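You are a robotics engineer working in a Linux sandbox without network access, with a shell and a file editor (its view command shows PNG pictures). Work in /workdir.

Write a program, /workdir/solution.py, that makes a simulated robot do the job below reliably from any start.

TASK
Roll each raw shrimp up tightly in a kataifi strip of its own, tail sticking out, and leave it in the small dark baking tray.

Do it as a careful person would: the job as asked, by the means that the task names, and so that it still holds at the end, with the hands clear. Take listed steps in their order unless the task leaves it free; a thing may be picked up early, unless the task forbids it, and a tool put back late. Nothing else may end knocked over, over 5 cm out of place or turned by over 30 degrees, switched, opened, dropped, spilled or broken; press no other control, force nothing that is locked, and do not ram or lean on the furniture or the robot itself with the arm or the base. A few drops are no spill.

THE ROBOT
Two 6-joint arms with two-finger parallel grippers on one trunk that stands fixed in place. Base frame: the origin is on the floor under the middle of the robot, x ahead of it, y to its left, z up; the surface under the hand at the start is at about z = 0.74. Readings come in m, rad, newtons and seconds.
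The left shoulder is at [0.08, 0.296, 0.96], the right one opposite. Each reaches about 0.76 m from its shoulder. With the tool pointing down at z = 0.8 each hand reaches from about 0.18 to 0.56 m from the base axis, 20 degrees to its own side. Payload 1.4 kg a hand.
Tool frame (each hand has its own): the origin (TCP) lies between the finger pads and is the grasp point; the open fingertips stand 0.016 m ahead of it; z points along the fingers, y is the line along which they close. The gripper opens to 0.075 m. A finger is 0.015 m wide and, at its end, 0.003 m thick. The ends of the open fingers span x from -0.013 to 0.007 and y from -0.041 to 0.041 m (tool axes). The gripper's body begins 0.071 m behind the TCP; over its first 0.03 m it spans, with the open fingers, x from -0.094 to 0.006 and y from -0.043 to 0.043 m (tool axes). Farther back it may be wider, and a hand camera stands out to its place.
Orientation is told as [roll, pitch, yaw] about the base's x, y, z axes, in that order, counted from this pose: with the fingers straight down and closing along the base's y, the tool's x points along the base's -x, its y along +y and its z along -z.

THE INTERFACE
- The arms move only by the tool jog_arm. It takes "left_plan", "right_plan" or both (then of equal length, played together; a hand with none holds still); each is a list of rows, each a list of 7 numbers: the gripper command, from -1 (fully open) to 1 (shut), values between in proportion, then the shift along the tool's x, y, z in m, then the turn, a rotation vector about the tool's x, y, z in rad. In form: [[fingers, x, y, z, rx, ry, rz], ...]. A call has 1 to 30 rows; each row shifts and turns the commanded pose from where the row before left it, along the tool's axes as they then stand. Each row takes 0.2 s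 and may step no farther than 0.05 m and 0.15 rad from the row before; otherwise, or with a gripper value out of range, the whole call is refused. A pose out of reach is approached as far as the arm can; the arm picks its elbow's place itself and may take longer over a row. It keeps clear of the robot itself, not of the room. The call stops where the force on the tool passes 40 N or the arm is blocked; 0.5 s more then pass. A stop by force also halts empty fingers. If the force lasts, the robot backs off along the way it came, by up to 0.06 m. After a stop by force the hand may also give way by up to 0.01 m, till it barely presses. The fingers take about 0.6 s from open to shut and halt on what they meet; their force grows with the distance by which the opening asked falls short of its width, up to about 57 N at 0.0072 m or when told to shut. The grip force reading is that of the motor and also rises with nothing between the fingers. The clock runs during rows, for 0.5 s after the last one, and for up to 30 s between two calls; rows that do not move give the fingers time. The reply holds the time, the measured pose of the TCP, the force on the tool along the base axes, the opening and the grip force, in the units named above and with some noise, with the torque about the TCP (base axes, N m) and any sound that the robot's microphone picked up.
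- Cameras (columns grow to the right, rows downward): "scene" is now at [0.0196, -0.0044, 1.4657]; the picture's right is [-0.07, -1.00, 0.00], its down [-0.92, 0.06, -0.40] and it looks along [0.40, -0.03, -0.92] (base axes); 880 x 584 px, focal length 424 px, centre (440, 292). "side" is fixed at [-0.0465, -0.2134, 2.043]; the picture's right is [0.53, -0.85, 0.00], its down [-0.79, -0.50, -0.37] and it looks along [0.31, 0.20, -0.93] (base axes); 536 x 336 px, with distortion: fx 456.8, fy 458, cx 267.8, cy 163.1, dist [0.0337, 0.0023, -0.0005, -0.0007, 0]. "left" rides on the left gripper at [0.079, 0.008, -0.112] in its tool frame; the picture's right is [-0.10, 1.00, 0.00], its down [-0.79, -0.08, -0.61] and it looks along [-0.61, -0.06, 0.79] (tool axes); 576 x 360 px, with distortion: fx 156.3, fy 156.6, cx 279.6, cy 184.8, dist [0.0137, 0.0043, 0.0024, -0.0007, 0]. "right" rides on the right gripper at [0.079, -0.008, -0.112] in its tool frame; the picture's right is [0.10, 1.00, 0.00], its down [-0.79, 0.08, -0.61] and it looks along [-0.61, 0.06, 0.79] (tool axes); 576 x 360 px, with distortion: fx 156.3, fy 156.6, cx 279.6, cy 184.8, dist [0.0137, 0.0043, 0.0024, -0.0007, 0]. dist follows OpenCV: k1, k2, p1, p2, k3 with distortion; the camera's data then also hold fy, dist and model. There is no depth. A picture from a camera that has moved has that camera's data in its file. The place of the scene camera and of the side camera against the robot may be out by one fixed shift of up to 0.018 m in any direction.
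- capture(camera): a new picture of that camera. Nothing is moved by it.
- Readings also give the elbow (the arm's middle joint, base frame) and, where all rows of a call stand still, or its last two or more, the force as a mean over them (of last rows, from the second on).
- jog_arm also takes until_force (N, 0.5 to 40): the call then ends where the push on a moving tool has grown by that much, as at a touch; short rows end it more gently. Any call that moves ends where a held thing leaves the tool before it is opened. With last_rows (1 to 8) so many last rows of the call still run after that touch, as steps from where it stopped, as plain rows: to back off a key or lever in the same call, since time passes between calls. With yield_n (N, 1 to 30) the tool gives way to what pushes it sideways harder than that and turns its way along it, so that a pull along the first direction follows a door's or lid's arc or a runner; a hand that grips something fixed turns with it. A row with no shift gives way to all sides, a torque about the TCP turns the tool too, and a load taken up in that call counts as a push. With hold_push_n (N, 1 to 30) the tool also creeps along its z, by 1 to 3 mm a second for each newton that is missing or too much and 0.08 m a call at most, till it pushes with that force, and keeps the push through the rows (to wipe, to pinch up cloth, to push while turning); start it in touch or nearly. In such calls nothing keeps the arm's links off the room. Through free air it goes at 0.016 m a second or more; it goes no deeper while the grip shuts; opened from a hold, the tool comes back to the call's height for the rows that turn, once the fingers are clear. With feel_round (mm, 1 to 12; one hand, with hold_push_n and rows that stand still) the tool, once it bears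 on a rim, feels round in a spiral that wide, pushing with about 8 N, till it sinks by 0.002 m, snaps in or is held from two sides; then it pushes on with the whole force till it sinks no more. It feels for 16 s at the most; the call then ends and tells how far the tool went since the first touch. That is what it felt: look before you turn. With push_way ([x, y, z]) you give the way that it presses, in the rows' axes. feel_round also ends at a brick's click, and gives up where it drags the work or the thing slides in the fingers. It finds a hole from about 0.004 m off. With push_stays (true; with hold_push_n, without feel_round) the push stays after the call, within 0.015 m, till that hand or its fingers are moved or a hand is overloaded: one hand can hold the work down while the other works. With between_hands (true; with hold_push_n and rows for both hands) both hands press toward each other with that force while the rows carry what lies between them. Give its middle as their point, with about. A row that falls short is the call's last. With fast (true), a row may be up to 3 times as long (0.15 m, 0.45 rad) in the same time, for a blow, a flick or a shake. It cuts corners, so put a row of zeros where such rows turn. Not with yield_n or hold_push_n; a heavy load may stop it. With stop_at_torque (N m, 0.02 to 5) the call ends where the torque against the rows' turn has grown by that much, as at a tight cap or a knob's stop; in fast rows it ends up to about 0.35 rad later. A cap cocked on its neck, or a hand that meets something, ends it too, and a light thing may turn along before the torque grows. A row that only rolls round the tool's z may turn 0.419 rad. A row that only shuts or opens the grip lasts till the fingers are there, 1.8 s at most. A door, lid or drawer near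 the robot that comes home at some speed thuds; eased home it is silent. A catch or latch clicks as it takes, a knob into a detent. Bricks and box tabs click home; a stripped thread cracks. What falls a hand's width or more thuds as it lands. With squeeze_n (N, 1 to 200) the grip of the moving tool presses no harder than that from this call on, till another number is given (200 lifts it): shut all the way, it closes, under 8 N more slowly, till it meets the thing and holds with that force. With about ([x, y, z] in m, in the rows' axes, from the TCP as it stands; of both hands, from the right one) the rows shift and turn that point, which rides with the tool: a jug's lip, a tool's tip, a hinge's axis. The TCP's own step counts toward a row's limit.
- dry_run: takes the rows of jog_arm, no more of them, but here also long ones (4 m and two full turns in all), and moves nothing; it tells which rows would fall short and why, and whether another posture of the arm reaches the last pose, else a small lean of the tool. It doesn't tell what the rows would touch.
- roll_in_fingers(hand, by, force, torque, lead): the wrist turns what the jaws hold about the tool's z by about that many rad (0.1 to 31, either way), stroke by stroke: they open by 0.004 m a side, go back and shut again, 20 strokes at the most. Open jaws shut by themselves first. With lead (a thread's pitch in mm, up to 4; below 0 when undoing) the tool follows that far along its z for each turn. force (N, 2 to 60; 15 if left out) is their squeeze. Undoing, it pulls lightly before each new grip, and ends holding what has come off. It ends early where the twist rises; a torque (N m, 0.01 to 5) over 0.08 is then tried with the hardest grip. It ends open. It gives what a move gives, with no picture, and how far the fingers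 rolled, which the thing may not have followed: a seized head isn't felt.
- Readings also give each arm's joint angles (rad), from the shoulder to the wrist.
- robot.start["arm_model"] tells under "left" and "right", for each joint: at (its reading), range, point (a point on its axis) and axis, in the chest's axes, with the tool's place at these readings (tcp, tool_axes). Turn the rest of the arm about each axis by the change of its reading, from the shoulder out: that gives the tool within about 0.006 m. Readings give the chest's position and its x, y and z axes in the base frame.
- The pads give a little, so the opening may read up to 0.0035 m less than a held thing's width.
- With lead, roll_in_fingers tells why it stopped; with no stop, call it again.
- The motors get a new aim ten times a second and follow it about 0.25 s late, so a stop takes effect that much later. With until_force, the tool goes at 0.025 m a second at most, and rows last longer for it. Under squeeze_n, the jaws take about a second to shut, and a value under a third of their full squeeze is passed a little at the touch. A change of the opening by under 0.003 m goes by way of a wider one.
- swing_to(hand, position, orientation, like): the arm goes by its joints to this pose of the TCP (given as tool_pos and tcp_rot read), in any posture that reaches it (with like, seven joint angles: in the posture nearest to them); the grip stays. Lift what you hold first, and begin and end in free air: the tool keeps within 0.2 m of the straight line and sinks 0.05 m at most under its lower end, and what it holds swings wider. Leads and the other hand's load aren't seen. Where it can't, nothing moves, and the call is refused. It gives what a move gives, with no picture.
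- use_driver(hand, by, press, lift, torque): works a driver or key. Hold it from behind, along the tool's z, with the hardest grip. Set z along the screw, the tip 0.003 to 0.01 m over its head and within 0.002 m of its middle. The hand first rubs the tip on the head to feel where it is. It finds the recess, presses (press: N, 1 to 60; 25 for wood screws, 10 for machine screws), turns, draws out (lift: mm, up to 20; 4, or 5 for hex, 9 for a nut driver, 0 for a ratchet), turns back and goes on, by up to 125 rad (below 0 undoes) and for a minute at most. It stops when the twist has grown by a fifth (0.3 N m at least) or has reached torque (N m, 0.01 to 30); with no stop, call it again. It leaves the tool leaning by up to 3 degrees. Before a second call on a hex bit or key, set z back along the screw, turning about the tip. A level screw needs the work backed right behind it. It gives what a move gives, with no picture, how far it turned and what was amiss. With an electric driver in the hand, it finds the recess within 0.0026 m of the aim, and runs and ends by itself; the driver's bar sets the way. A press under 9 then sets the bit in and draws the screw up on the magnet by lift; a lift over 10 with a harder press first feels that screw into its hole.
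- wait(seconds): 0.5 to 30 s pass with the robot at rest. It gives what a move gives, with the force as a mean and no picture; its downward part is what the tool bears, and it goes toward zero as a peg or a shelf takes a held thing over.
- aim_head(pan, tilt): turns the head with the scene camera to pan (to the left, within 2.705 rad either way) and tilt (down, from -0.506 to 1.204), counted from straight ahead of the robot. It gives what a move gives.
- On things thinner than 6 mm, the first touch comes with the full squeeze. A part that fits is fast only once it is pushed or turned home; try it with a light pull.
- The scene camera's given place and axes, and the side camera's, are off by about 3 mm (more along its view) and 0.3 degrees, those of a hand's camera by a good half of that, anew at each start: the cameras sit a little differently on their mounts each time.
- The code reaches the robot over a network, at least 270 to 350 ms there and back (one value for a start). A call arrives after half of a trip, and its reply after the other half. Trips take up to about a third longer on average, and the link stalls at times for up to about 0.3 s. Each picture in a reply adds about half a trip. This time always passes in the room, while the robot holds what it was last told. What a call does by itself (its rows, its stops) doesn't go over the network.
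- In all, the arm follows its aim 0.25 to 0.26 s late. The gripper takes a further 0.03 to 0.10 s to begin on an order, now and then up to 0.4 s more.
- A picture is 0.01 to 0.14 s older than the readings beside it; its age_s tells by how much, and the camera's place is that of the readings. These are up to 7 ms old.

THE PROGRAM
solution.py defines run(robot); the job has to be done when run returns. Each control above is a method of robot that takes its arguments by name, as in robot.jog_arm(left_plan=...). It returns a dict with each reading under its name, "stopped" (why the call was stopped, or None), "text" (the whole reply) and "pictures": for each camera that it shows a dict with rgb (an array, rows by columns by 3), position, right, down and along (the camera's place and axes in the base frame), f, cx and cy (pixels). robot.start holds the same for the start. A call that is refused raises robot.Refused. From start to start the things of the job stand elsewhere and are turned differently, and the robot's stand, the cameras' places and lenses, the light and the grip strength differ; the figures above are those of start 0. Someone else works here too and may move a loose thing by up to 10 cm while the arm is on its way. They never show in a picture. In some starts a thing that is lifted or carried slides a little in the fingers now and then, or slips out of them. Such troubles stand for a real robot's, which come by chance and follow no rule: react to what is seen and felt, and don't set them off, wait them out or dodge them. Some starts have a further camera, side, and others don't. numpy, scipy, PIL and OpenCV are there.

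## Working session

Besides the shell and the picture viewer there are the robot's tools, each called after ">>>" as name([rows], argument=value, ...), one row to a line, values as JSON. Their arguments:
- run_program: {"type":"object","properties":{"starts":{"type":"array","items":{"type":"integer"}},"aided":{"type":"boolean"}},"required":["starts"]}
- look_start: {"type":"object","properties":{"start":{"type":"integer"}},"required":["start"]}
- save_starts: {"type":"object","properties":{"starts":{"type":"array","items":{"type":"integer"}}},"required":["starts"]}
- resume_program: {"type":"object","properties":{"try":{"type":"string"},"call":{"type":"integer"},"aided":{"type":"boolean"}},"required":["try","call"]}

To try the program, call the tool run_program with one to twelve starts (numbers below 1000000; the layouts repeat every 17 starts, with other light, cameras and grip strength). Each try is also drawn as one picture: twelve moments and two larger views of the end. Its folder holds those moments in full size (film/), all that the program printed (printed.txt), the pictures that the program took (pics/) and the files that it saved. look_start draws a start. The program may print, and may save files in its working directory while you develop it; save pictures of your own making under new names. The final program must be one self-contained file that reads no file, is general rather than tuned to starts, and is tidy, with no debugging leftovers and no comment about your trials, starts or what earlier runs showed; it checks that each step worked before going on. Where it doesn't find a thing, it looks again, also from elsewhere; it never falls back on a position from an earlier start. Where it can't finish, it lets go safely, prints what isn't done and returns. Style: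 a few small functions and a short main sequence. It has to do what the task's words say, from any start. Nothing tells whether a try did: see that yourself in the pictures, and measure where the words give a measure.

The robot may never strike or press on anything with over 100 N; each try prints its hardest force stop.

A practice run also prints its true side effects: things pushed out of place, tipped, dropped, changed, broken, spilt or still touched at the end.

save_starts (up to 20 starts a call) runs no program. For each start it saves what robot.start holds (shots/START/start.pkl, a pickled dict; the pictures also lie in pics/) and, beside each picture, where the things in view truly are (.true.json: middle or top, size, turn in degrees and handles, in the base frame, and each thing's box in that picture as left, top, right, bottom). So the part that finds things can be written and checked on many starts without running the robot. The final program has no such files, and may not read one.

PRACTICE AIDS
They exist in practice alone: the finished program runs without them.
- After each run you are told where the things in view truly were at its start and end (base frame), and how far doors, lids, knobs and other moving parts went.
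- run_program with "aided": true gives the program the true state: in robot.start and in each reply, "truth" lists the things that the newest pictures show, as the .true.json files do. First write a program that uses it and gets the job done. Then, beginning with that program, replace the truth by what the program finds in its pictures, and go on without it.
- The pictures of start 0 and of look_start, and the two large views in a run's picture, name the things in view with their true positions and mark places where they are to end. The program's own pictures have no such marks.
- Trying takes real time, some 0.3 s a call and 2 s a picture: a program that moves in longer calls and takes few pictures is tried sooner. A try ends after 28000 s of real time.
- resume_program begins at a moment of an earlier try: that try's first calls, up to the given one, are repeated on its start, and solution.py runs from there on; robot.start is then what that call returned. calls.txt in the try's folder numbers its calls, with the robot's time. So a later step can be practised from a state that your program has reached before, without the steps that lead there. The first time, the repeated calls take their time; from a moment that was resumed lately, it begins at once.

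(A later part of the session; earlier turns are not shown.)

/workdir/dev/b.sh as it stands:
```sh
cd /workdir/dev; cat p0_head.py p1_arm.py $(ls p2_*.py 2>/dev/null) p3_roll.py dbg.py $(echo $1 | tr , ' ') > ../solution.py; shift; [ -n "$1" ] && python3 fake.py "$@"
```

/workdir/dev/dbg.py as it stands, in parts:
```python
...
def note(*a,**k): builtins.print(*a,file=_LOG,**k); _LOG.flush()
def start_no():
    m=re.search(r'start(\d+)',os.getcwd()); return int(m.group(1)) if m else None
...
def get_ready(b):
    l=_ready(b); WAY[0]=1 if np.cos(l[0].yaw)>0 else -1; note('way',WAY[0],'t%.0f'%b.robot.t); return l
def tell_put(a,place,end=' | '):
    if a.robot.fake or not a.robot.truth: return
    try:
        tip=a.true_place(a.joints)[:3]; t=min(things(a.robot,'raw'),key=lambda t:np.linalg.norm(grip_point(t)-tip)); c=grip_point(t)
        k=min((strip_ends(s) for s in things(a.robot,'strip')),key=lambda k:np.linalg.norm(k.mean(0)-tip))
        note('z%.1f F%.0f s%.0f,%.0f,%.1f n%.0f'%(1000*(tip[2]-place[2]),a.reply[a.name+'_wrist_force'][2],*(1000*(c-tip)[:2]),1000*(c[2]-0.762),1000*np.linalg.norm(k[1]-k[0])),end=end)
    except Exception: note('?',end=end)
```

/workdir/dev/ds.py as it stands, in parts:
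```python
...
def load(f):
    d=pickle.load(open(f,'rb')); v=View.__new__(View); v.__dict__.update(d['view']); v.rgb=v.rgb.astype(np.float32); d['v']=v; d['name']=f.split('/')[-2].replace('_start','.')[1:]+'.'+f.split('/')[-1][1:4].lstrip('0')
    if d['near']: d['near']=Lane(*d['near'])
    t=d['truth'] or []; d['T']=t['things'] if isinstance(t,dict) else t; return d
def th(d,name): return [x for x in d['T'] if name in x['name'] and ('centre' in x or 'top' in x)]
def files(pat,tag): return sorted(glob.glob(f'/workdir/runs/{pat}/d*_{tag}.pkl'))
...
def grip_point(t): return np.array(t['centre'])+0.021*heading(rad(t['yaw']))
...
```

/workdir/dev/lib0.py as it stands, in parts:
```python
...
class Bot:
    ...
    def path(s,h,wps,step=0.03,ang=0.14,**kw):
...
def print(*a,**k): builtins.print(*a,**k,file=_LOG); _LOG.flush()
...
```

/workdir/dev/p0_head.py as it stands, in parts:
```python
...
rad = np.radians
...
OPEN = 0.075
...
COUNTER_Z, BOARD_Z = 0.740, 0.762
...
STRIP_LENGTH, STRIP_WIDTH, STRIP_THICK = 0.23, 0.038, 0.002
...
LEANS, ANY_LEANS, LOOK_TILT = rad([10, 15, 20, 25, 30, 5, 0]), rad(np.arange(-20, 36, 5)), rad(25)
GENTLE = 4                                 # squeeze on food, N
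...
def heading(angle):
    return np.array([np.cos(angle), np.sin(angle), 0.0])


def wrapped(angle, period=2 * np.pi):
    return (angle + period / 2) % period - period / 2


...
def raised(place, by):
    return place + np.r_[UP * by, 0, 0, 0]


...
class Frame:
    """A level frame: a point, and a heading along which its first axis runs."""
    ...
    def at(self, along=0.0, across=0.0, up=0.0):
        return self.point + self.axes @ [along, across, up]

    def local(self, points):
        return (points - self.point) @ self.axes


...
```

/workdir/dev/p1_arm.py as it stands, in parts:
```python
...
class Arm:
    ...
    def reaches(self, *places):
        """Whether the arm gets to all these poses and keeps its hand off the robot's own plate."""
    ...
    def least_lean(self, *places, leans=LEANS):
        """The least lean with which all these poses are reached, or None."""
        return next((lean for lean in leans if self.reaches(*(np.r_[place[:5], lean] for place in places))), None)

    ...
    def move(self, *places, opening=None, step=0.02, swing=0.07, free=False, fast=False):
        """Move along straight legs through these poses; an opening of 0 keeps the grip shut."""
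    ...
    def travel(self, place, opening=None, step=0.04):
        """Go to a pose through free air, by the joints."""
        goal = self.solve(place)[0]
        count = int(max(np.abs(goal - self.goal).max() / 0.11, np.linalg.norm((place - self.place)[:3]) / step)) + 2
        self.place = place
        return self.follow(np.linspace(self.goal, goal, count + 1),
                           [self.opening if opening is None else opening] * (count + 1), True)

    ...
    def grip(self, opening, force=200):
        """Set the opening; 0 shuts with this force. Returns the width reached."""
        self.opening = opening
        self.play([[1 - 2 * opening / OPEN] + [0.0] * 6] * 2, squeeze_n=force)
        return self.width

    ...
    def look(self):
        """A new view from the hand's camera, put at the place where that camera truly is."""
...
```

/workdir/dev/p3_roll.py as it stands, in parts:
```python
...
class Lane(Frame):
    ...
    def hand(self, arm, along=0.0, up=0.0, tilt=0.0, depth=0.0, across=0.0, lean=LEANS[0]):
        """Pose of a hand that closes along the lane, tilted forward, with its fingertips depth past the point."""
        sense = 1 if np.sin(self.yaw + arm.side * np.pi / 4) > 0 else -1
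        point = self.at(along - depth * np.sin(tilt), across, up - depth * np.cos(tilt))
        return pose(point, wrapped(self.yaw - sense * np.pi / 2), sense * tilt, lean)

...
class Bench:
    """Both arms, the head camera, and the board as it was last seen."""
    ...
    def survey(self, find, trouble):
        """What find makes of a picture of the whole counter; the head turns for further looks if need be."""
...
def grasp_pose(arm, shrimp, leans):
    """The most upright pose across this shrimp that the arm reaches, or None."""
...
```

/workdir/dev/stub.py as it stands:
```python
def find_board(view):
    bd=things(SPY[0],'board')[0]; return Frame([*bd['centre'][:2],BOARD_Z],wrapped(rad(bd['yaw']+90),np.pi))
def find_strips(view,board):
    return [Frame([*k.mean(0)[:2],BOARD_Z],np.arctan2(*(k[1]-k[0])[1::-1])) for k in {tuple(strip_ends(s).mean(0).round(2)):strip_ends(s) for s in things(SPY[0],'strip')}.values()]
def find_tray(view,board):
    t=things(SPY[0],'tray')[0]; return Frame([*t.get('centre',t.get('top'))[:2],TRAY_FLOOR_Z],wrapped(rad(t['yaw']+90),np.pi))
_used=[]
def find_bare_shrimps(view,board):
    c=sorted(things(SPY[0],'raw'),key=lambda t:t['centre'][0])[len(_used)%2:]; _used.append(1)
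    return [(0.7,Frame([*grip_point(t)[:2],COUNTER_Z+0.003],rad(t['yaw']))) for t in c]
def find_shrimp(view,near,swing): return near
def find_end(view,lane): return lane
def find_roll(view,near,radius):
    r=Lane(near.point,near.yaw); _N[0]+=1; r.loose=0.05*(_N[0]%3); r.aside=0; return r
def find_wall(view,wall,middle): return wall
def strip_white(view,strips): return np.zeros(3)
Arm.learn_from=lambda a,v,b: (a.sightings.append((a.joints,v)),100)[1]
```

>>> run_program(starts=[0,1,2,3,4,5,6,7,8,10,11,12], aided=true)

```text
start 0: the program ran to its end; ended at 379 s after 187 calls; force stops 0; side effects: none; picture: runs/035_start0/film.png
truly, at the start (base frame, m): small dark baking tray top [0.34, -0.235, 0.744], turned -90.0 degrees; buttered kataifi strip middle [0.333, 0.093, 0.763], its own corners [[0.219, 0.114, 0.761], [0.218, 0.074, 0.761], [0.449, 0.074, 0.763], [0.449, 0.109, 0.763]], 100% lying open; buttered kataifi strip middle [0.331, -0.037, 0.763], its own corners [[0.216, -0.017, 0.761], [0.217, -0.054, 0.761], [0.445, -0.058, 0.763], [0.448, -0.019, 0.763]], 100% lying open; straightened raw shrimp middle [0.297, 0.328, 0.755], turned -34.0 degrees; straightened raw shrimp middle [0.473, 0.328, 0.75], turned -76.0 degrees; pastry board middle [0.363, 0.027, 0.751], turned -91.0 degrees; blue shrimp dish middle [0.289, 0.304, 0.746], turned -83.0 degrees; small dark baking tray middle [0.34, -0.235, 0.747], turned -90.0 degrees; recipe leaflet middle [0.612, 0.05, 0.873], turned -89.0 degrees
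truly, at the end (base frame, m): small dark baking tray top [0.337, -0.246, 0.744], turned -89.0 degrees; buttered kataifi strip middle [0.333, 0.093, 0.763], its own corners [[0.219, 0.114, 0.761], [0.218, 0.074, 0.761], [0.449, 0.074, 0.763], [0.449, 0.109, 0.763]], 100% lying open; buttered kataifi strip middle [0.3, -0.31, 0.759], its own corners [[0.314, -0.286, 0.745], [0.278, -0.291, 0.745], [0.272, -0.322, 0.751], [0.305, -0.312, 0.75]], 23% lying open; straightened raw shrimp middle [0.324, -0.31, 0.762], turned 178.0 degrees; straightened raw shrimp middle [0.473, 0.328, 0.75], turned -76.0 degrees; small dark baking tray middle [0.337, -0.246, 0.747], turned -89.0 degrees; blue shrimp dish middle [0.289, 0.304, 0.746], turned -83.0 degrees; sealed dough carton middle [0.6, -0.328, 0.765], turned -94.0 degrees; pastry board middle [0.363, 0.027, 0.751], turned -91.0 degrees

start 1: the program ran to its end; ended at 415 s after 238 calls; force stops 0; side effects: none; picture: runs/035_start1/film.png
truly, at the start (base frame, m): small dark baking tray top [0.49, -0.285, 0.744], turned -90.0 degrees; buttered kataifi strip middle [0.483, 0.05, 0.763], its own corners [[0.368, 0.068, 0.761], [0.368, 0.028, 0.761], [0.599, 0.034, 0.763], [0.598, 0.07, 0.763]], 100% lying open; buttered kataifi strip middle [0.484, -0.08, 0.763], its own corners [[0.368, -0.062, 0.761], [0.371, -0.099, 0.761], [0.598, -0.097, 0.763], [0.6, -0.058, 0.763]], 100% lying open; straightened raw shrimp middle [0.324, 0.179, 0.75], turned -88.0 degrees; straightened raw shrimp middle [0.537, 0.289, 0.755], turned -134.0 degrees; pastry board middle [0.515, -0.015, 0.751], turned -89.0 degrees; small dark baking tray middle [0.49, -0.285, 0.747], turned -90.0 degrees; blue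 shrimp dish middle [0.536, 0.257, 0.746], turned -112.0 degrees
truly, at the end (base frame, m): small dark baking tray top [0.49, -0.285, 0.744], turned -90.0 degrees; buttered kataifi strip middle [0.483, 0.05, 0.763], its own corners [[0.368, 0.069, 0.761], [0.368, 0.028, 0.761], [0.599, 0.034, 0.763], [0.598, 0.07, 0.763]], 100% lying open; buttered kataifi strip middle [0.493, -0.064, 0.766], its own corners [[0.432, -0.007, 0.763], [0.403, -0.03, 0.766], [0.598, -0.097, 0.763], [0.6, -0.058, 0.763]], 97% lying open; straightened raw shrimp middle [0.433, -0.085, 0.775], turned 83.0 degrees; straightened raw shrimp middle [0.403, -0.066, 0.772], turned -140.0 degrees; small dark baking tray middle [0.49, -0.285, 0.747], turned -90.0 degrees; blue shrimp dish middle [0.536, 0.257, 0.746], turned -112.0 degrees
Not done: the strip's end is not to be seen

start 2: the program ran to its end; ended at 369 s after 179 calls; force stops 0; side effects: none; picture: runs/035_start2/film.png
truly, at the start (base frame, m): small dark baking tray top [0.49, -0.385, 0.744], turned -90.0 degrees; buttered kataifi strip middle [0.463, -0.051, 0.763], its own corners [[0.349, -0.026, 0.761], [0.347, -0.066, 0.761], [0.577, -0.074, 0.763], [0.579, -0.038, 0.763]], 100% lying open; buttered kataifi strip middle [0.457, -0.181, 0.763], its own corners [[0.342, -0.156, 0.761], [0.342, -0.194, 0.761], [0.569, -0.205, 0.763], [0.573, -0.166, 0.763]], 100% lying open; straightened raw shrimp middle [0.664, 0.167, 0.75], turned -136.0 degrees; straightened raw shrimp middle [0.418, 0.185, 0.755], turned 17.0 degrees; blue shrimp dish middle [0.434, 0.151, 0.746], turned -98.0 degrees; pastry board middle [0.491, -0.117, 0.751], turned -93.0 degrees; small dark baking tray middle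 [0.49, -0.385, 0.747], turned -90.0 degrees
truly, at the end (base frame, m): small dark baking tray top [0.481, -0.363, 0.744], turned -96.0 degrees; buttered kataifi strip middle [0.463, -0.051, 0.763], its own corners [[0.349, -0.026, 0.761], [0.347, -0.066, 0.761], [0.577, -0.074, 0.763], [0.579, -0.038, 0.763]], 100% lying open; buttered kataifi strip middle [0.433, -0.294, 0.759], its own corners [[0.45, -0.307, 0.761], [0.413, -0.311, 0.756], [0.409, -0.307, 0.745], [0.447, -0.318, 0.745]], 22% lying open; straightened raw shrimp middle [0.455, -0.291, 0.764], turned 179.0 degrees; straightened raw shrimp middle [0.418, 0.185, 0.755], turned 17.0 degrees; small dark baking tray middle [0.481, -0.363, 0.747], turned -96.0 degrees; blue shrimp dish middle [0.434, 0.151, 0.746], turned -98.0 degrees; pastry board middle [0.491, -0.117, 0.751], turned -93.0 degrees

start 3: the program ran to its end; ended at 431 s after 217 calls; force stops 1, the hardest at 40 N; side effects: none; picture: runs/035_start3/film.png
truly, at the start (base frame, m): small dark baking tray top [0.39, -0.235, 0.744], turned -90.0 degrees; buttered kataifi strip middle [0.331, 0.101, 0.763], its own corners [[0.218, 0.131, 0.761], [0.214, 0.091, 0.761], [0.445, 0.074, 0.763], [0.448, 0.109, 0.763]], 100% lying open; buttered kataifi strip middle [0.319, -0.028, 0.763], its own corners [[0.206, 0.001, 0.761], [0.204, -0.036, 0.761], [0.431, -0.057, 0.763], [0.437, -0.018, 0.763]], 100% lying open; straightened raw shrimp middle [0.261, 0.316, 0.755], turned 139.0 degrees; straightened raw shrimp middle [0.376, 0.314, 0.755], turned 96.0 degrees; pastry board middle [0.356, 0.033, 0.751], turned -95.0 degrees; blue shrimp dish middle [0.304, 0.334, 0.746], turned -88.0 degrees;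 small dark baking tray middle [0.39, -0.235, 0.747], turned -90.0 degrees; recipe leaflet middle [0.666, 0.046, 0.873], turned -91.0 degrees
truly, at the end (base frame, m): small dark baking tray top [0.39, -0.235, 0.744], turned -90.0 degrees; buttered kataifi strip middle [0.331, 0.101, 0.763], its own corners [[0.218, 0.131, 0.761], [0.214, 0.091, 0.761], [0.445, 0.074, 0.763], [0.448, 0.109, 0.763]], 100% lying open; buttered kataifi strip middle [0.335, 0.39, 0.755], its own corners [[0.329, 0.353, 0.746], [0.365, 0.361, 0.746], [0.348, 0.393, 0.757], [0.309, 0.399, 0.757]], 36% lying open; straightened raw shrimp middle [0.257, 0.312, 0.755], turned 126.0 degrees; straightened raw shrimp middle [0.372, 0.001, 0.772], turned -91.0 degrees; blue shrimp dish middle [0.302, 0.333, 0.746], turned -88.0 degrees; small dark baking tray middle [0.39, -0.235, 0.747], turned -90.0 degrees; pastry board middle [0.356, 0.033, 0.751], turned -95.0 degrees; sealed dough carton middle [0.65, -0.328, 0.765], turned -94.0 degrees
Not done: the shrimp will not lie across its strip

start 4: the program ran to its end; ended at 390 s after 190 calls; force stops 0; side effects: none; picture: runs/035_start4/film.png
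truly, at the start (base frame, m): small dark baking tray top [0.39, -0.285, 0.744], turned -90.0 degrees; buttered kataifi strip middle [0.345, 0.072, 0.763], its own corners [[0.231, 0.097, 0.761], [0.229, 0.057, 0.761], [0.459, 0.049, 0.763], [0.461, 0.085, 0.763]], 100% lying open; buttered kataifi strip middle [0.338, -0.058, 0.763], its own corners [[0.224, -0.033, 0.761], [0.224, -0.071, 0.761], [0.451, -0.082, 0.763], [0.455, -0.043, 0.763]], 100% lying open; straightened raw shrimp middle [0.513, 0.231, 0.75], turned 90.0 degrees; straightened raw shrimp middle [0.391, 0.283, 0.755], turned -66.0 degrees; pastry board middle [0.372, 0.005, 0.751], turned -93.0 degrees; blue shrimp dish middle [0.383, 0.312, 0.746], turned -96.0 degrees; small dark baking tray middle [0.39, -0.285, 0.747], turned -90.0 degrees; recipe leaflet middle [0.655, 0.033, 0.873], turned -91.0 degrees
truly, at the end (base frame, m): small dark baking tray top [0.383, -0.315, 0.744], turned -84.0 degrees; buttered kataifi strip middle [0.345, 0.072, 0.763], its own corners [[0.231, 0.097, 0.761], [0.229, 0.057, 0.761], [0.459, 0.049, 0.763], [0.461, 0.085, 0.763]], 100% lying open; buttered kataifi strip middle [0.334, -0.346, 0.756], its own corners [[0.357, -0.302, 0.745], [0.32, -0.305, 0.745], [0.297, -0.34, 0.752], [0.332, -0.343, 0.766]], 38% lying open; straightened raw shrimp middle [0.513, 0.231, 0.75], turned 90.0 degrees; straightened raw shrimp middle [0.35, -0.354, 0.759], turned -178.0 degrees; blue shrimp dish middle [0.383, 0.312, 0.746], turned -96.0 degrees; small dark baking tray middle [0.383, -0.315, 0.747], turned -84.0 degrees; pastry board middle [0.373, 0.005, 0.751], turned -93.0 degrees; sealed dough carton middle [0.65, -0.378, 0.765], turned -94.0 degrees
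Not done: the strip does not wind up

start 5: the program ran to its end; ended at 425 s after 212 calls; force stops 1, the hardest at 40 N; side effects: none; picture: runs/035_start5/film.png
truly, at the start (base frame, m): small dark baking tray top [0.44, -0.335, 0.744], turned -90.0 degrees; buttered kataifi strip middle [0.381, 0.023, 0.763], its own corners [[0.271, 0.061, 0.761], [0.264, 0.022, 0.761], [0.492, -0.013, 0.763], [0.498, 0.023, 0.763]], 100% lying open; buttered kataifi strip middle [0.36, -0.105, 0.763], its own corners [[0.249, -0.067, 0.761], [0.245, -0.104, 0.761], [0.469, -0.142, 0.763], [0.477, -0.104, 0.763]], 100% lying open; straightened raw shrimp middle [0.41, 0.221, 0.755], turned -42.0 degrees; straightened raw shrimp middle [0.53, 0.255, 0.75], turned 73.0 degrees; blue shrimp dish middle [0.367, 0.244, 0.746], turned -90.0 degrees; pastry board middle [0.401, -0.046, 0.751], turned -100.0 degrees; small dark baking tray middle [0.44, -0.335, 0.747], turned -90.0 degrees; recipe leaflet middle [0.713, 0.026, 0.873], turned -89.0 degrees
truly, at the end (base frame, m): small dark baking tray top [0.433, -0.383, 0.744], turned -86.0 degrees; buttered kataifi strip middle [0.381, 0.023, 0.763], its own corners [[0.271, 0.061, 0.761], [0.264, 0.022, 0.761], [0.492, -0.013, 0.763], [0.498, 0.023, 0.763]], 100% lying open; buttered kataifi strip middle [0.408, -0.446, 0.759], its own corners [[0.429, -0.395, 0.745], [0.392, -0.398, 0.747], [0.388, -0.45, 0.775], [0.427, -0.453, 0.777]], 38% lying open; straightened raw shrimp middle [0.41, 0.221, 0.755], turned -42.0 degrees; straightened raw shrimp middle [0.386, -0.455, 0.757], turned 6.0 degrees; blue shrimp dish middle [0.367, 0.244, 0.746], turned -90.0 degrees; small dark baking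 tray middle [0.433, -0.383, 0.747], turned -86.0 degrees; pastry board middle [0.401, -0.046, 0.751], turned -100.0 degrees
Not done: the strip does not wind up

start 6: the program ran to its end; ended at 351 s after 161 calls; force stops 0; side effects: none; picture: runs/035_start6/film.png
truly, at the start (base frame, m): small dark baking tray top [0.44, -0.335, 0.744], turned -90.0 degrees; buttered kataifi strip middle [0.383, -0.012, 0.763], its own corners [[0.268, 0.004, 0.761], [0.269, -0.036, 0.761], [0.499, -0.025, 0.763], [0.498, 0.011, 0.763]], 100% lying open; buttered kataifi strip middle [0.388, -0.141, 0.763], its own corners [[0.271, -0.127, 0.761], [0.275, -0.164, 0.761], [0.502, -0.156, 0.763], [0.503, -0.117, 0.763]], 100% lying open; straightened raw shrimp middle [0.428, 0.214, 0.755], turned 86.0 degrees; straightened raw shrimp middle [0.466, 0.187, 0.755], turned -100.0 degrees; pastry board middle [0.417, -0.076, 0.751], turned -88.0 degrees; blue shrimp dish middle [0.402, 0.21, 0.746], turned -97.0 degrees; small dark baking tray middle [0.44, -0.335, 0.747], turned -90.0 degrees; recipe leaflet middle [0.697, 0.074, 0.873], turned -87.0 degrees
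truly, at the end (base frame, m): small dark baking tray top [0.438, -0.322, 0.744], turned -92.0 degrees; buttered kataifi strip middle [0.383, -0.011, 0.763], its own corners [[0.268, 0.004, 0.761], [0.269, -0.036, 0.761], [0.499, -0.025, 0.763], [0.498, 0.011, 0.763]], 100% lying open; buttered kataifi strip middle [0.379, -0.26, 0.76], its own corners [[0.397, -0.248, 0.757], [0.36, -0.25, 0.755], [0.36, -0.252, 0.745], [0.398, -0.256, 0.745]], 23% lying open; straightened raw shrimp middle [0.428, 0.214, 0.755], turned 86.0 degrees; straightened raw shrimp middle [0.4, -0.266, 0.758], turned 178.0 degrees; blue shrimp dish middle [0.403, 0.21, 0.746], turned -97.0 degrees; small dark baking tray middle [0.438, -0.322, 0.747], turned -92.0 degrees; pastry board middle [0.417, -0.075, 0.751], turned -88.0 degrees

start 7: the program ran to its end; ended at 363 s after 177 calls; force stops 0; side effects: none; picture: runs/035_start7/film.png
truly, at the start (base frame, m): small dark baking tray top [0.49, -0.385, 0.744], turned -90.0 degrees; buttered kataifi strip middle [0.439, -0.016, 0.763], its own corners [[0.325, 0.013, 0.761], [0.322, -0.027, 0.761], [0.552, -0.042, 0.763], [0.555, -0.006, 0.763]], 100% lying open; buttered kataifi strip middle [0.428, -0.145, 0.763], its own corners [[0.314, -0.117, 0.761], [0.314, -0.154, 0.761], [0.54, -0.172, 0.763], [0.545, -0.134, 0.763]], 100% lying open; straightened raw shrimp middle [0.498, 0.246, 0.756], turned -158.0 degrees; straightened raw shrimp middle [0.368, 0.177, 0.75], turned 135.0 degrees; pastry board middle [0.464, -0.083, 0.751], turned -95.0 degrees; blue shrimp dish middle [0.529, 0.192, 0.746], turned -85.0 degrees; small dark baking tray middle [0.49, -0.385, 0.747], turned -90.0 degrees
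truly, at the end (base frame, m): small dark baking tray top [0.483, -0.365, 0.744], turned -94.0 degrees; buttered kataifi strip middle [0.439, -0.016, 0.763], its own corners [[0.325, 0.013, 0.761], [0.322, -0.027, 0.761], [0.552, -0.042, 0.763], [0.555, -0.006, 0.763]], 100% lying open; buttered kataifi strip middle [0.426, -0.303, 0.759], its own corners [[0.459, -0.305, 0.745], [0.423, -0.308, 0.75], [0.387, -0.322, 0.748], [0.425, -0.321, 0.745]], 30% lying open; straightened raw shrimp middle [0.498, 0.246, 0.756], turned -158.0 degrees; straightened raw shrimp middle [0.458, -0.297, 0.762], turned -168.0 degrees; small dark baking tray middle [0.483, -0.365, 0.747], turned -94.0 degrees; blue shrimp dish middle [0.529, 0.192, 0.746], turned -85.0 degrees; pastry board middle [0.464, -0.083, 0.751], turned -95.0 degrees

start 8: the program ran to its end; ended at 367 s after 182 calls; force stops 0; side effects: none; picture: runs/035_start8/film.png
truly, at the start (base frame, m): small dark baking tray top [0.39, -0.335, 0.744], turned -90.0 degrees; buttered kataifi strip middle [0.368, -0.009, 0.763], its own corners [[0.252, 0.006, 0.761], [0.253, -0.034, 0.761], [0.484, -0.023, 0.763], [0.483, 0.013, 0.763]], 100% lying open; buttered kataifi strip middle [0.372, -0.139, 0.763], its own corners [[0.256, -0.125, 0.761], [0.259, -0.162, 0.761], [0.487, -0.154, 0.763], [0.487, -0.115, 0.763]], 100% lying open; straightened raw shrimp middle [0.335, 0.216, 0.755], turned 37.0 degrees; straightened raw shrimp middle [0.461, 0.174, 0.75], turned -122.0 degrees; blue shrimp dish middle [0.314, 0.199, 0.746], turned -84.0 degrees; pastry board middle [0.401, -0.073, 0.751], turned -88.0 degrees; small dark baking tray middle [0.39, -0.335, 0.747], turned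 -90.0 degrees; recipe leaflet middle [0.656, -0.032, 0.873], turned -88.0 degrees
truly, at the end (base frame, m): small dark baking tray top [0.389, -0.34, 0.744], turned -89.0 degrees; buttered kataifi strip middle [0.368, -0.01, 0.763], its own corners [[0.252, 0.006, 0.761], [0.253, -0.034, 0.761], [0.484, -0.023, 0.763], [0.483, 0.013, 0.763]], 100% lying open; buttered kataifi strip middle [0.359, -0.404, 0.759], its own corners [[0.395, -0.392, 0.745], [0.358, -0.398, 0.745], [0.322, -0.396, 0.768], [0.357, -0.393, 0.761]], 34% lying open; straightened raw shrimp middle [0.335, 0.216, 0.755], turned 37.0 degrees; straightened raw shrimp middle [0.321, -0.412, 0.76], turned 6.0 degrees; blue shrimp dish middle [0.314, 0.199, 0.746], turned -84.0 degrees; small dark baking tray middle [0.389, -0.34, 0.747], turned -89.0 degrees; sealed dough carton middle [0.65, -0.428, 0.765], turned -94.0 degrees; pastry board middle [0.401, -0.073, 0.751], turned -88.0 degrees

start 10: the program ran to its end; ended at 427 s after 223 calls; force stops 0; side effects: none; picture: runs/035_start10/film.png
truly, at the start (base frame, m): small dark baking tray top [0.39, -0.335, 0.744], turned -90.0 degrees; buttered kataifi strip middle [0.318, 0.009, 0.763], its own corners [[0.201, 0.02, 0.761], [0.204, -0.02, 0.761], [0.434, -0.001, 0.763], [0.432, 0.035, 0.763]], 100% lying open; buttered kataifi strip middle [0.326, -0.121, 0.763], its own corners [[0.21, -0.11, 0.761], [0.214, -0.147, 0.761], [0.441, -0.132, 0.763], [0.441, -0.093, 0.763]], 100% lying open; straightened raw shrimp middle [0.255, 0.18, 0.75], turned -62.0 degrees; straightened raw shrimp middle [0.569, 0.24, 0.75], turned -107.0 degrees; blue shrimp dish middle [0.39, 0.22, 0.746], turned -90.0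 degrees; pastry board middle [0.353, -0.054, 0.751], turned -86.0 degrees; small dark baking tray middle [0.39, -0.335, 0.747], turned -90.0 degrees; recipe leaflet middle [0.617, -0.04, 0.873], turned -91.0 degrees
truly, at the end (base frame, m): small dark baking tray top [0.388, -0.327, 0.744], turned -91.0 degrees; buttered kataifi strip middle [0.318, 0.009, 0.763], its own corners [[0.201, 0.02, 0.761], [0.204, -0.02, 0.761], [0.434, -0.001, 0.763], [0.432, 0.035, 0.763]], 100% lying open; buttered kataifi strip middle [0.334, -0.318, 0.754], its own corners [[0.383, -0.266, 0.745], [0.349, -0.252, 0.746], [0.299, -0.318, 0.779], [0.321, -0.337, 0.756]], 55% lying open; straightened raw shrimp middle [0.343, -0.329, 0.76], turned 158.0 degrees; straightened raw shrimp middle [0.569, 0.24, 0.75], turned -107.0 degrees; small dark baking tray middle [0.388, -0.327, 0.747], turned -91.0 degrees; blue shrimp dish middle [0.39, 0.22, 0.746], turned -90.0 degrees; sealed dough carton middle [0.65, -0.428, 0.765], turned -94.0 degrees; pastry board middle [0.353, -0.054, 0.751], turned -86.0 degrees
Not done: the roll is not to be seen in the tray

start 11: the program ran to its end; ended at 372 s after 192 calls; force stops 0; side effects: none; picture: runs/035_start11/film.png
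truly, at the start (base frame, m): small dark baking tray top [0.44, -0.335, 0.744], turned -90.0 degrees; buttered kataifi strip middle [0.388, -0.001, 0.763], its own corners [[0.272, -0.003, 0.761], [0.279, -0.042, 0.761], [0.505, 0.002, 0.763], [0.499, 0.038, 0.763]], 100% lying open; buttered kataifi strip middle [0.411, -0.129, 0.763], its own corners [[0.294, -0.131, 0.761], [0.303, -0.167, 0.761], [0.526, -0.127, 0.763], [0.522, -0.089, 0.763]], 100% lying open; straightened raw shrimp middle [0.29, 0.175, 0.75], turned -66.0 degrees; straightened raw shrimp middle [0.424, 0.272, 0.755], turned 19.0 degrees; pastry board middle [0.43, -0.06, 0.751], turned -80.0 degrees; blue shrimp dish middle [0.443, 0.225, 0.746], turned -90.0 degrees; small dark baking tray middle [0.44, -0.335, 0.747], turned -90.0 degrees; recipe leaflet middle [0.71, -0.05, 0.873], turned -91.0 degrees
truly, at the end (base frame, m): small dark baking tray top [0.44, -0.336, 0.744], turned -90.0 degrees; buttered kataifi strip middle [0.388, -0.001, 0.763], its own corners [[0.272, -0.003, 0.761], [0.279, -0.042, 0.761], [0.505, 0.002, 0.763], [0.499, 0.038, 0.763]], 100% lying open; buttered kataifi strip middle [0.422, -0.333, 0.751], its own corners [[0.437, -0.254, 0.781], [0.402, -0.257, 0.777], [0.406, -0.437, 0.744], [0.445, -0.44, 0.746]], 91% lying open; straightened raw shrimp middle [0.35, -0.07, 0.772], turned 17.0 degrees; straightened raw shrimp middle [0.391, -0.268, 0.754], turned 2.0 degrees; small dark baking tray middle [0.44, -0.336, 0.747], turned -90.0 degrees; blue shrimp dish middle [0.443, 0.225, 0.746], turned -90.0 degrees; pastry board middle [0.43, -0.06, 0.751], turned -80.0 degrees

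start 12: the program ran to its end; ended at 323 s after 186 calls; force stops 0; side effects: none; picture: runs/035_start12/film.png
truly, at the start (base frame, m): small dark baking tray top [0.44, -0.185, 0.744], turned -90.0 degrees; buttered kataifi strip middle [0.413, 0.173, 0.763], its own corners [[0.298, 0.193, 0.761], [0.297, 0.153, 0.761], [0.528, 0.155, 0.763], [0.529, 0.191, 0.763]], 100% lying open; buttered kataifi strip middle [0.412, 0.043, 0.763], its own corners [[0.296, 0.063, 0.761], [0.298, 0.026, 0.761], [0.525, 0.023, 0.763], [0.528, 0.062, 0.763]], 100% lying open; straightened raw shrimp middle [0.524, 0.391, 0.75], turned -124.0 degrees; straightened raw shrimp middle [0.39, 0.378, 0.755], turned -96.0 degrees; blue shrimp dish middle [0.356, 0.381, 0.746], turned -92.0 degrees; pastry board middle [0.443, 0.108, 0.751], turned -91.0 degrees; small dark baking tray middle [0.44, -0.185, 0.747], turned -90.0 degrees; recipe leaflet middle [0.704, 0.091, 0.873], turned -90.0 degrees
truly, at the end (base frame, m): small dark baking tray top [0.44, -0.185, 0.744], turned -90.0 degrees; buttered kataifi strip middle [0.413, 0.173, 0.763], its own corners [[0.298, 0.193, 0.761], [0.297, 0.153, 0.761], [0.528, 0.155, 0.763], [0.529, 0.191, 0.763]], 100% lying open; buttered kataifi strip middle [0.426, 0.053, 0.766], its own corners [[0.367, 0.096, 0.763], [0.358, 0.06, 0.764], [0.504, 0.025, 0.763], [0.508, 0.064, 0.763]], 75% lying open; straightened raw shrimp middle [0.383, 0.024, 0.77], turned 95.0 degrees; straightened raw shrimp middle [0.39, 0.378, 0.755], turned -96.0 degrees; blue shrimp dish middle [0.356, 0.381, 0.746], turned -92.0 degrees; small dark baking tray middle [0.44, -0.185, 0.747], turned -90.0 degrees; pastry board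 middle [0.443, 0.108, 0.751], turned -91.0 degrees
Not done: the strip's end is not to be seen
```

```bash
cd /workdir; for n in 0 2 4 5 6 7 8 10 11; do echo "== $n $(head -1 runs/035_start$n/log.txt | cut -c17-50)"; sed -n '/^left/,$p' runs/035_start$n/log.txt | awk '/rode/{printf " R[%s %s %s %s %s]",$4,$5,$6,$7,$10; next} /back/{printf " B[%s %s %s]\n",$4,$6,$9; next} /^c /{printf "%s %s %s %s %s %s %s %s %s %s",$2,$3,$4,$7,$8,$9,$10,$11,$12,$13; next} /^left|^lean/{next} {print substr($0,1,70)}' | sed 's/tip//; s/\(L-*[0-9]*\),-*[0-9]*,-*[0-9]*\]/\1]/g'; done
```

```text
== 0 'tilt': -18, 'press': 0.001, 'cycl
w-1 s13,3 l165,-16 g17 z13 a276 L155,16 i11 o-8 y1 R[32,14 s26,-6,17 y-5 a25 L121] B[s19,-1,16 a86 L114]
w-0 s19,2 l119,-6 g24 z13 a75 L117,1 i13 o3 y4 R[29,14 s22,-4,15 y-9 a142 L90] B[s19,-3,18 a200 L83]
w+0 s13,-13 l91,10 g20 z14 a167 L88,1 i13 o10 y7 R[32,15 s25,8,18 y-4 a286 L60] B[s18,1,18 a336 L44]
w-15 s24,-4 l59,4 g28 z15 a277 L56,1 i13 o2 y8 R[20,16 s13,9,17 y-3 a282 L54] B[s19,6,18 a324 L46]
w-1 s17,1 l56,6 g21 z15 a283 L53,1 i12 o2 y5 R[21,15 s12,6,17 y0 a294 L49] B[s19,8,18 a331 L40]
w-0 s12,3 l53,9 g18 z15 a291 L50,1 i13 o4 y1 R[22,15 s14,4,20 y-2 a2 L31] B[s19,6,21 a44 L17]
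w+0 s14,-1 l26,6 g22 z18 a32 L21,1 i14 o8 y4t369
== 2 'tilt': -18, 'press': 0.003, 'cycl
w-0 s24,8 l153,19 g32 z13 a280 L151,12 i9 o-2 y7 R[28,13 s16,4,15 y1 a286 L123] B[s12,9,17 a305 L113]
w-5 s7,6 l127,9 g21 z13 a285 L125,1 i4 o-9 y2 R[40,18 s39,3,16 y2 a345 L87] B[s6,6,13 a55 L87]
w-16 s10,-1 l103,3 g26 z15 a342 L101,1 i5 o-7 y-3 R[25,15 s18,8,14 y1 a86 L77] B[s14,5,14 a139 L65]
w-13 s30,7 l68,-6 g31 z14 a133 L67,1 i1 o1 y3 R[22,16 s10,-1,16 y4 a205 L49] B[s15,2,21 a268 L37]
w-1 s21,2 l38,-6 g18 z17 a234 L39,1 i3 o4 y3 R[20,16 s6,0,16 y1 a230 L39] B[s14,2,20 a283 L28]
w-1 s18,2 l31,-8 g17 z20 a275 L29,1 i2 o3 y-1 R[22,17 s10,1,16 y1 a261 L26] B[s16,3,19 a294 L20]
w+3 s16,1 l26,-4 g18 z20 a287 L22,1 i2 o6 y1t358
== 4 'tilt': -18, 'press': 0.001, 'cycl
w-1 s18,1 l141,-19 g19 z12 a272 L140,1 i16 o-17 y4 R[25,14 s22,15,17 y0 a325 L115] B[s25,18,17 a34 L104]
w-9 s19,-3 l115,-10 g31 z15 a32 L105,1 i13 o-17 y1 R[34,16 s39,20,17 y-5 a147 L74] B[s18,22,17 a225 L60]
w+22 s-10,-5 l64,4 g47 z16 a224 L59,1 i14 o-10 y2 R[30,19 s-2,25,17 y-1 a294 L42]MISSED 0
w+16 s-19,-1 l57,1 g51 z15 a254 L53,1 i14 o-11 y-1 R[20,14 s-30,23,17 y1 a258 L53]MISSED 0
w-0 s-20,3 l57,-3 g50 z15 a258 L53,1 i15 o-11 y-3 R[20,14 s-28,18,17 y2 a270 L51]MISSED 0
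w+2 s-22,5 l58,-4 g50 z15 a261 L54,1 i15 o-10 y-5 R[19,13 s-32,16,17 y4 a261 L53]MISSED 0
w+1 s-23,5 l57,-3 g50 z15 a263 L53,1 i15 o-10 y-7 R[20,13 s-34,15,17 y6 a263 L53]MISSED 0
w-0 s-24,4 l58,-1 g50 z15 a263 L53,1 i15 o-10 y-8 R[19,14 s-34,17,17 y8 a270 L52]MISSED 0
STUCK the strip does not wind up
== 5 'tilt': -30, 'press': 0.001, 'cycl
w-0 s18,-11 l147,-2 g21 z13 a278 L143,5 i0 o3 y-4 R[22,18 s25,8,15 y21 a265 L127] B[s24,1,25 a297 L127]
w-2 s7,-1 l135,-2 g15 z15 a282 L127,2 i6 o22 y3 R[27,21 s40,9,19 y3 a2 L101] B[s26,10,17 a73 L91]
w-19 s21,8 l101,1 g28 z13 a43 L96,2 i7 o11 y1 R[22,19 s33,2,16 y9 a111 L79] B[s25,10,16 a183 L62]
w-9 s11,2 l74,8 g20 z13 a147 L67,2 i2 o13 y7STOP right stopped in row 10 (right hand): the arm was blocked; the co
 R[17,23 s27,7,14 y1 a139 L66] B[s15,11,15 a198 L55]
w-14 s8,7 l64,7 g18 z13 a186 L56,2 i1 o10 y4STOP right stopped in row 10 (right hand): the force on the tool passe
STOP right stopped in row 6 (right hand): the arm was blocked; the com
 R[8,59 s15,5,15 y3 a186 L56]MISSED 0
STOP right stopped in row 7 (right hand): the arm was blocked; the com
w-2 s20,14 l55,0 g18 z13 a186 L56,2 i1 o10 y6STOP right stopped in row 4 (right hand): the arm was blocked; the com
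 R[14,61 s6,-2,15 y5 a186 L56]MISSED 0
w+4 s7,6 l62,12 g17 z13 a185 L56,2 i1 o9 y3STOP right stopped in row 10 (right hand): the arm was blocked; the co
STOP right stopped in row 6 (right hand): the arm was blocked; the com
 R[10,57 s12,6,15 y3 a185 L56]MISSED 0
w-1 s8,6 l64,9 g17 z13 a185 L56,2 i1 o9 y3STOP right stopped in row 10 (right hand): the arm was blocked; the co
STOP right stopped in row 7 (right hand): the arm was blocked (forearm
 R[10,53 s13,5,15 y2 a185 L56]MISSED 1
STUCK the strip does not wind up
== 6 'tilt': -18, 'press': 0.003, 'cycl
w-22 s47,8 l150,10 g31 z13 a228 L138,-2 i4 o1 y4 R[26,13 s31,2,14 y3 a285 L109] B[s31,4,17 a314 L132]
w-2 s16,9 l140,-6 g15 z15 a296 L137,1 i2 o-4 y-1 R[26,16 s33,-4,20 y1 a10 L112] B[s33,1,17 a73 L99]
w+1 s25,-3 l98,3 g26 z14 a72 L94,1 i4 o-15 y-8 R[19,14 s26,5,15 y0 a96 L81] B[s30,-1,15 a160 L75]
w-1 s16,7 l83,-9 g19 z14 a143 L76,1 i-0 o4 y3 R[31,16 s40,-7,16 y3 a272 L47] B[s32,-6,20 a319 L36]
w+0 s14,-2 l45,-8 g16 z19 a295 L40,1 i1 o4 y2 R[24,15 s60,-8,15 y3 a267 L44]MISSED 0
w+2 s59,-13 l54,-1 g48 z15 a234 L53,1 i1 o1 y-0 R[20,14 s24,4,17 y3 a274 L44] B[s32,-6,20 a308 L36]
w+0 s22,-2 l39,-8 g15 z20 a304 L36,1 i1 o-0 y1 R[23,17 s28,-4,21 y-3 a5 L15] B[s36,-6,17 a68 L-8]
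w-2 s25,-1 l25,2 g30 z14 a83 L-11,1 i1 o0 y-4t340
== 7 'tilt': -30, 'press': 0.003, 'cycl
w-0 s22,4 l150,-17 g29 z12 a228 L147,7 i-4 o30 y6 R[22,15 s16,12,13 y-8 a287 L126] B[s16,11,16 a325 L114]
w-22 s11,-2 l140,-24 g17 z13 a284 L137,1 i-3 o25 y1 R[22,15 s14,12,16 y-1 a294 L123] B[s19,10,18 a17 L101]
w+8 s11,-8 l101,-17 g28 z13 a45 L95,1 i-1 o36 y7 R[23,17 s22,20,14 y6 a134 L76] B[s17,8,14 a189 L64]
w-8 s8,-7 l82,-25 g22 z10 a128 L76,1 i-3 o33 y3 R[27,17 s20,15,14 y7 a217 L54] B[s18,6,19 a293 L39]
w+2 s16,-15 l37,-20 g25 z17 a276 L39,4 i-2 o33 y7 R[19,17 s9,23,17 y11 a287 L34] B[s19,12,21 a2 L15]
w+16 s-2,-13 l19,-8 g25 z18 a340 L19,2 i-2 o35 y10t352
== 8 'tilt': -18, 'press': 0.001, 'cycl
w+0 s21,0 l145,-17 g23 z13 a284 L142,8 i1 o21 y-2 R[25,14 s17,17,14 y17 a292 L113] B[s17,20,20 a285 L124]
w-1 s16,6 l131,-19 g20 z15 a281 L130,4 i-1 o35 y2 R[28,14 s18,17,18 y6 a284 L104] B[s18,23,21 a318 L89]
w-5 s17,1 l97,-10 g24 z18 a290 L94,4 i2 o31 y3 R[20,15 s11,21,19 y9 a308 L85] B[s22,24,22 a20 L80]
w-0 s15,3 l91,-11 g23 z16 a349 L87,4 i-1 o34 y5 R[32,14 s25,28,18 y10 a94 L60] B[s19,31,18 a170 L45]
w+1 s22,13 l44,-16 g29 z17 a142 L43,4 i1 o36 y13 R[26,15 s16,21,16 y7 a230 L22] B[s16,32,23 a300 L7]
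w-1 s14,2 l24,-1 g16 z16 a254 L15,1 i-1 o36 y6t356
== 10 'tilt': -30, 'press': 0.001, 'cycl
w+0 s11,-3 l150,-25 g17 z11 a276 L141,2 i10 o-28 y3 R[24,14 s24,-1,13 y2 a308 L122] B[s24,2,19 a19 L115]
w-8 s8,-5 l136,-15 g14 z15 a321 L128,2 i11 o-25 y3 R[23,14 s20,9,17 y-4 a358 L113] B[s29,10,20 a87 L98]
w-0 s14,4 l110,-19 g23 z20 a61 L99,2 i10 o-6 y16 R[24,16 s52,4,17 y-19 a139 L72]MISSED 0
w+13 s35,-1 l91,-14 g51 z16 a123 L74,2 i10 o-3 y21 R[25,14 s57,8,16 y-27 a151 L60]MISSED 3
NONE roll 34
STUCK the roll is not to be seen in the tray
== 11 'tilt': -18, 'press': 0.003, 'cycl
w+0 s-3,10 l-2,-4 g16 z10 a155 L171,1 i8 o8 y-2t360
```

```bash
cd /workdir; for n in 1 3 12 10 11; do echo "== $n"; sed -n '/^way/,/^left/p' runs/035_start$n/log.txt | grep -v "^way\|^pinch fl\|^tray\|^carry\|^NONE\|body\|^over" | sed 's/ w[0-9]* tip[-0-9,]*//; s/\. */ /g; s/ (right hand)//; s/ (left hand)//' | cut -c1-100 | head -11; done
```

```text
== 1
pick left [-88 0 10 ] floor -4 2 w21 1
z12 5 F2 s-0,1,25 0 n230 | z-1 9 F1 s-0,1,11 0 n230 | z-1 6 F1 s-1,1,10 0 n230 | z50 6 F-3 s-0,0,10 
pick right [ 0 0 10 ] floor -0 5 w20 5
z13 3 F1 s3,5,25 0 n230 | z0 4 F5 s3,3,13 0 n229 | z-0 7 F-0 s0,-9,11 0 n226 | z50 2 F-1 s-7,-9,10 0
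laid [ 52 -10 ] s57,-6,10 y-8 a79 r51 o13 L176,15,1
pick right [83 0 10 ] floor -1 8 w20 5
z11 9 F2 s4,5,26 0 n227 | z0 2 F3 s4,4,15 0 n227 | z-1 6 F1 s8,7,15 0 n227 | z50 8 F-1 s19,12,12 0 n
laid [78 8 ] s84,12,12 y7 a81 r77 o-6 L150,-4,1
pick right [98 0 10 ] floor -0 3 STOP right stopped in row 7: the held thing left the tool; the comm
w0 0
pick left [45 0 10 ] floor -1 7 w20 8
== 3
pick left [97 0 10 ] floor -0 5 w0 0
pick left [140 0 -5 ] floor 60 9 w31 6
pick left [95 0 10 ] floor 0 3 w0 0
pick left [140 0 -5 ] floor 56 8 w31 6
pick left [92 0 10 ] floor 0 1 w0 0
pick left [140 0 -5 ] floor 59 7 w32 8
pick left [96 0 10 ] floor -0 1 w21 1
z11 2 F1 s-14,6,21 0 n230 | z2 1 F4 s-10,7,13 0 n228 | z-0 5 F3 s-7,8,13 0 n220 | z48 9 F-1 s-1,5,12
laid [53 -5 ] s66,-10,12 y9 a78 r54 o6 L167,8,-1
pick left [-85 0 10 ] floor 1 8 w20 7
z11 5 F1 s-15,0,24 0 n219 | z-0 7 F4 s-14,0,12 0 n219 | z-0 6 F1 s-18,-0,14 0 n219 | z48 9 F-1 s-18,
== 12
pick left [28 0 15 ] floor -3 3 w20 7
z10 7 F2 s9,7,22 0 n230 | z0 4 F3 s8,6,12 0 n230 | z-0 4 F1 s4,4,12 0 n222 | z50 3 F-2 s1,5,12 0 n22
laid [ 52 -11 ] s58,1,12 y2 a78 r53 o9 L169,7,1
pick left [-88 0 10 ] floor 1 2 w20 7
z11 5 F0 s7,10,25 0 n221 | z0 0 F4 s7,10,14 0 n221 | z-0 4 F-0 s4,13,17 0 n218 | z49 2 F-2 s-2,13,14
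laid [62 -2 ] s68,12,14 y10 a78 r62 o-1 L157,-4,1
pick left [-79 0 10 ] floor 1 4 w22 9
z11 1 F1 s7,12,27 0 n153 | z1 2 F7 s7,11,18 0 n153 | z0 3 F4 s6,7,17 0 n153 | z48 4 F-2 s-32,9,9 0 n
laid [36 -2 ] s42,9,8 y5 a299 r14 o32 L162,-0,1
pick left [-82 0 10 ] floor 0 8 w21 3
z11 6 F1 s7,11,21 0 n153 | z1 1 F6 s6,11,16 0 n153 | z2 4 F0 s2,8,11 0 n153 | z50 3 F-1 s-6,8,11 0 n
== 10
pick left [-60 0 10 ] floor -5 1 w21 0
z8 7 F-1 s3,5,17 0 n230 | z0 3 F1 s1,4,13 0 n230 | z1 1 F0 s-2,6,13 0 n230 | z51 0 F0 s-0,5,13 0 n23
laid [80 3 ] s77,-4,13 y6 a81 r80 o-0 L150,-2,-1
pick left [-78 0 10 ] floor 2 7 w20 7
z6 9 F-0 s1,7,17 0 n230 | z2 0 F2 s5,9,12 0 n226 | z0 9 F-0 s8,4,14 0 n218 | z52 6 F-0 s2,1,12 0 n21
laid [61 5 ] s56,-2,12 y1 a80 r61 o-3 L158,-4,-1
pick left [-87 0 15 ] floor 3 5 w20 4
z14 3 F2 s2,8,21 0 n218 | z3 3 F3 s5,10,11 0 n217 | z1 1 F2 s8,10,12 0 n216 | z52 1 F-0 s20,7,12 0 n
laid [53 -0 ] s48,-8,12 y6 a78 r54 o2 L164,-2,-1
pick left [-81 0 15 ] floor 0 8 w20 6
z12 3 F2 s2,5,26 0 n216 | z-1 0 F4 s1,4,14 0 n216 | z-0 9 F0 s-2,-10,12 0 n216 | z48 4 F-2 s-2,-12,1
== 11
pick left [-65 0 10 ] floor -4 9 w0 0
pick left [-90 0 10 ] floor -6 1 w20 9
z11 4 F0 s3,4,23 0 n229 | z-0 4 F0 s4,5,11 0 n229 | z-0 3 F1 s3,5,10 0 n229 | z49 1 F-0 s2,4,10 0 n2
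pick right [13 0 10 ] floor 0 3 STOP right stopped in row 7: the held thing left the tool; the comma
w13 7
pick left [17 0 10 ] floor 2 4 w20 5
z13 6 F4 s1,2,25 0 n229 | z10 3 F18 s2,2,24 0 n229 | z10 9 F19 s6,-12,8 0 n229 | z48 1 F-2 s3,11,10 
pick right [10 0 10 ] floor 0 6 w20 5
z13 6 F2 s6,2,26 0 n229 | z-0 2 F2 s6,3,12 0 n229 | z-0 2 F1 s5,3,10 0 n229 | z49 0 F-0 s5,3,10 0 n2
laid [65 -1 ] s71,2,10 y3 a80 r66 o3 L164,4,1
held right -40 5 over16 s72,2,10 y3 a96 r62 o3 L164,4,1
```

```bash
cd /workdir; python3 - <<'E'
import sys; sys.path.insert(0,'/workdir/dev')
from ds import *
for n,cnt in ((3,7),(11,3),(1,5)):
  for f in files(f'035_start{n}','shrimp')[:cnt]:
    d=load(f); 
    if not d['found']: print(d['name'],'none'); continue
    p,y=d['found']; t=min(th(d,'raw'),key=lambda t:np.linalg.norm(grip_point(t)-p))
    print(d['name'],'t%d'%d['t'],(p[:2]*1000).round(),'err',((p-grip_point(t))[:2]*1000).round(),round(np.degrees(wrapped(y-rad(t['yaw'])))),'tilt',t['tilt'])
E
sed -n '/^way/,$p' runs/035_start3/log.txt | head -4 | cut -c1-120; grep -c . runs/035_start3/log.txt; sed -n '/^held/,/^left/p' runs/035_start11/log.txt | grep -v "^tray\|^carry" | cut -c1-70
```

```text
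35.3.4 t83 [381. 336.] err [7. 1.] -2 tilt 0
35.3.5 t91 [380. 339.] err [6. 4.] 1 tilt 0
35.3.7 t126 [249. 330.] err [4. 1.] 1 tilt 0
35.3.9 t146 [380. 338.] err [7. 3.] 0 tilt 0
35.3.11 t180 [248. 330.] err [4. 1.] 1 tilt 0
35.3.13 t201 [380. 338.] err [7. 2.] -3 tilt 4
35.3.15 t234 [248. 330.] err [4. 0.] 1 tilt 0
35.11.4 t78 [294. 151.] err [-5. -5.] 1 tilt 0
35.11.6 t111 [318. 210.] err [-5. -4.] 0 tilt 0
35.11.7 t147 [367. -77.] err [-1. -5.] -1 tilt 0
35.1.4 t84 [320. 154.] err [-5. -4.] 0 tilt 0
35.1.5 t119 [453. -23.] err [ 4. -4.] 0 tilt 0
35.1.6 t127 [445. -21.] err [-4. -2.] 0 tilt 0
35.1.7 t159 [417. -97.] err [-6. -4.] 4 tilt 8
35.1.9 t161 [419. -97.] err [-4. -4.] 1 tilt 8
way -1 t77
pick left [97.  0. 10.] floor -0.5 w0.0
STOP left  ["w 1 (row 1: the arm would meet the robot's body; short by 0.003 m and 0.017 rad)"]
STOP left  ["w 1 (row 1: the arm would meet the robot's body; short by 0.008 m and 0.035 rad)"]
38
held right -40 5 over16 w2 tip12,7 s72,2,10 y3 a96 r62 o3 L164,4,1
folded w75 tip65,59 s72,2,10 y2 a204 r32 o13 L164,4,1
pinched w23 tip0,8 s6,-6,14 y2 a177 r27 o12 L160,-10,1
over w23 tip30,22 s28,-1,26 y-3 a216 r27 o8 L150,12,-1
left w60 tip29,45 s1,-2,12 y1 a155 r28 o9 L170,14,3
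```

```bash
cd /workdir; cat > dev/x2.py <<'E'
def main(robot):
    bench=Bench(robot); lanes=get_ready(bench); arm=bench.left; n=start_no() or 0
    shrimp=max(bench.survey(find_bare_shrimps,''),key=lambda s:s[1].point[0]<0.56 and s[1].point[0])[1]; swing=180
    VARS=[(0,0.006,0.001,1),(0,0.006,0.004,0),(0.03,0.003,0.001,0),(0.03,0.003,0.003,0)]
    for k in range(8):
        back,high,drop,feel=VARS[(k+n)%4]; lane=lanes[k%2]
        def spot(s): return Frame(s.at(-back),s.yaw)
        for _ in range(2):
            place=grasp_pose(arm,spot(shrimp),ANY_LEANS); arm.travel(raised(place,0.06),OPEN); shrimp=find_shrimp(arm.look(),shrimp,swing) or shrimp; swing=45
            if k: break
        place=grasp_pose(arm,spot(shrimp),LEANS[:5]); arm.move(raised(place,0.035),opening=0.036,free=True)
        if feel or k==0: place[2]=arm.feel(place)
        else:
            place[2]=BOARD_Z+(0 if back else STRIP_THICK); arm.move(raised(place,0.015),free=True)
        arm.move(raised(place,high),step=0.005); w=arm.grip(0,GENTLE); arm.move(raised(place,0.07),step=0.015)
        note('V%d w%.0f,%.0f'%((k+n)%4,w*1000,arm.width*1000),end=' '); tell_put(arm,place)
        if arm.width<0.01: note(); continue
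        twist=shrimp.yaw-place[3]; goal=lane.hand(arm,0.07+0.03*(k//2),0 if back else STRIP_THICK,lean=place[5]); target=Frame(lane.at(0.07+0.03*(k//2)),goal[3]+twist)
        goal[:3]-=back*heading(target.yaw)
        if not arm.reaches(goal): note('unreach'); goal[5]=arm.least_lean(goal) or goal[5]
        goal=raised(goal,high+drop+(STRIP_THICK if back and k==0 else 0))
        arm.travel(raised(goal,0.045)); arm.move(raised(goal,0.012),free=True); arm.move(goal,step=0.004); tell_put(arm,goal)
        arm.grip(arm.width+0.009); tell_put(arm,goal)
        arm.move(raised(goal,0.025),raised(goal,0.05),opening=[arm.opening+0.003,OPEN],step=0.01)
        shrimp=find_shrimp(arm.look(),target,45); tell_put(arm,goal)
        if not shrimp: return note('lost')
        note('miss',(target.local(shrimp.point)[:2]*1000).round(),round(np.degrees(wrapped(shrimp.yaw-target.yaw))))
E
sh dev/b.sh stub.py,x2.py 12 13 | cut -c1-200; sh dev/b.sh x2.py
```

```text
== 12 time 223 way 1 t47  
== 13 time 206 way -1 t47  
```

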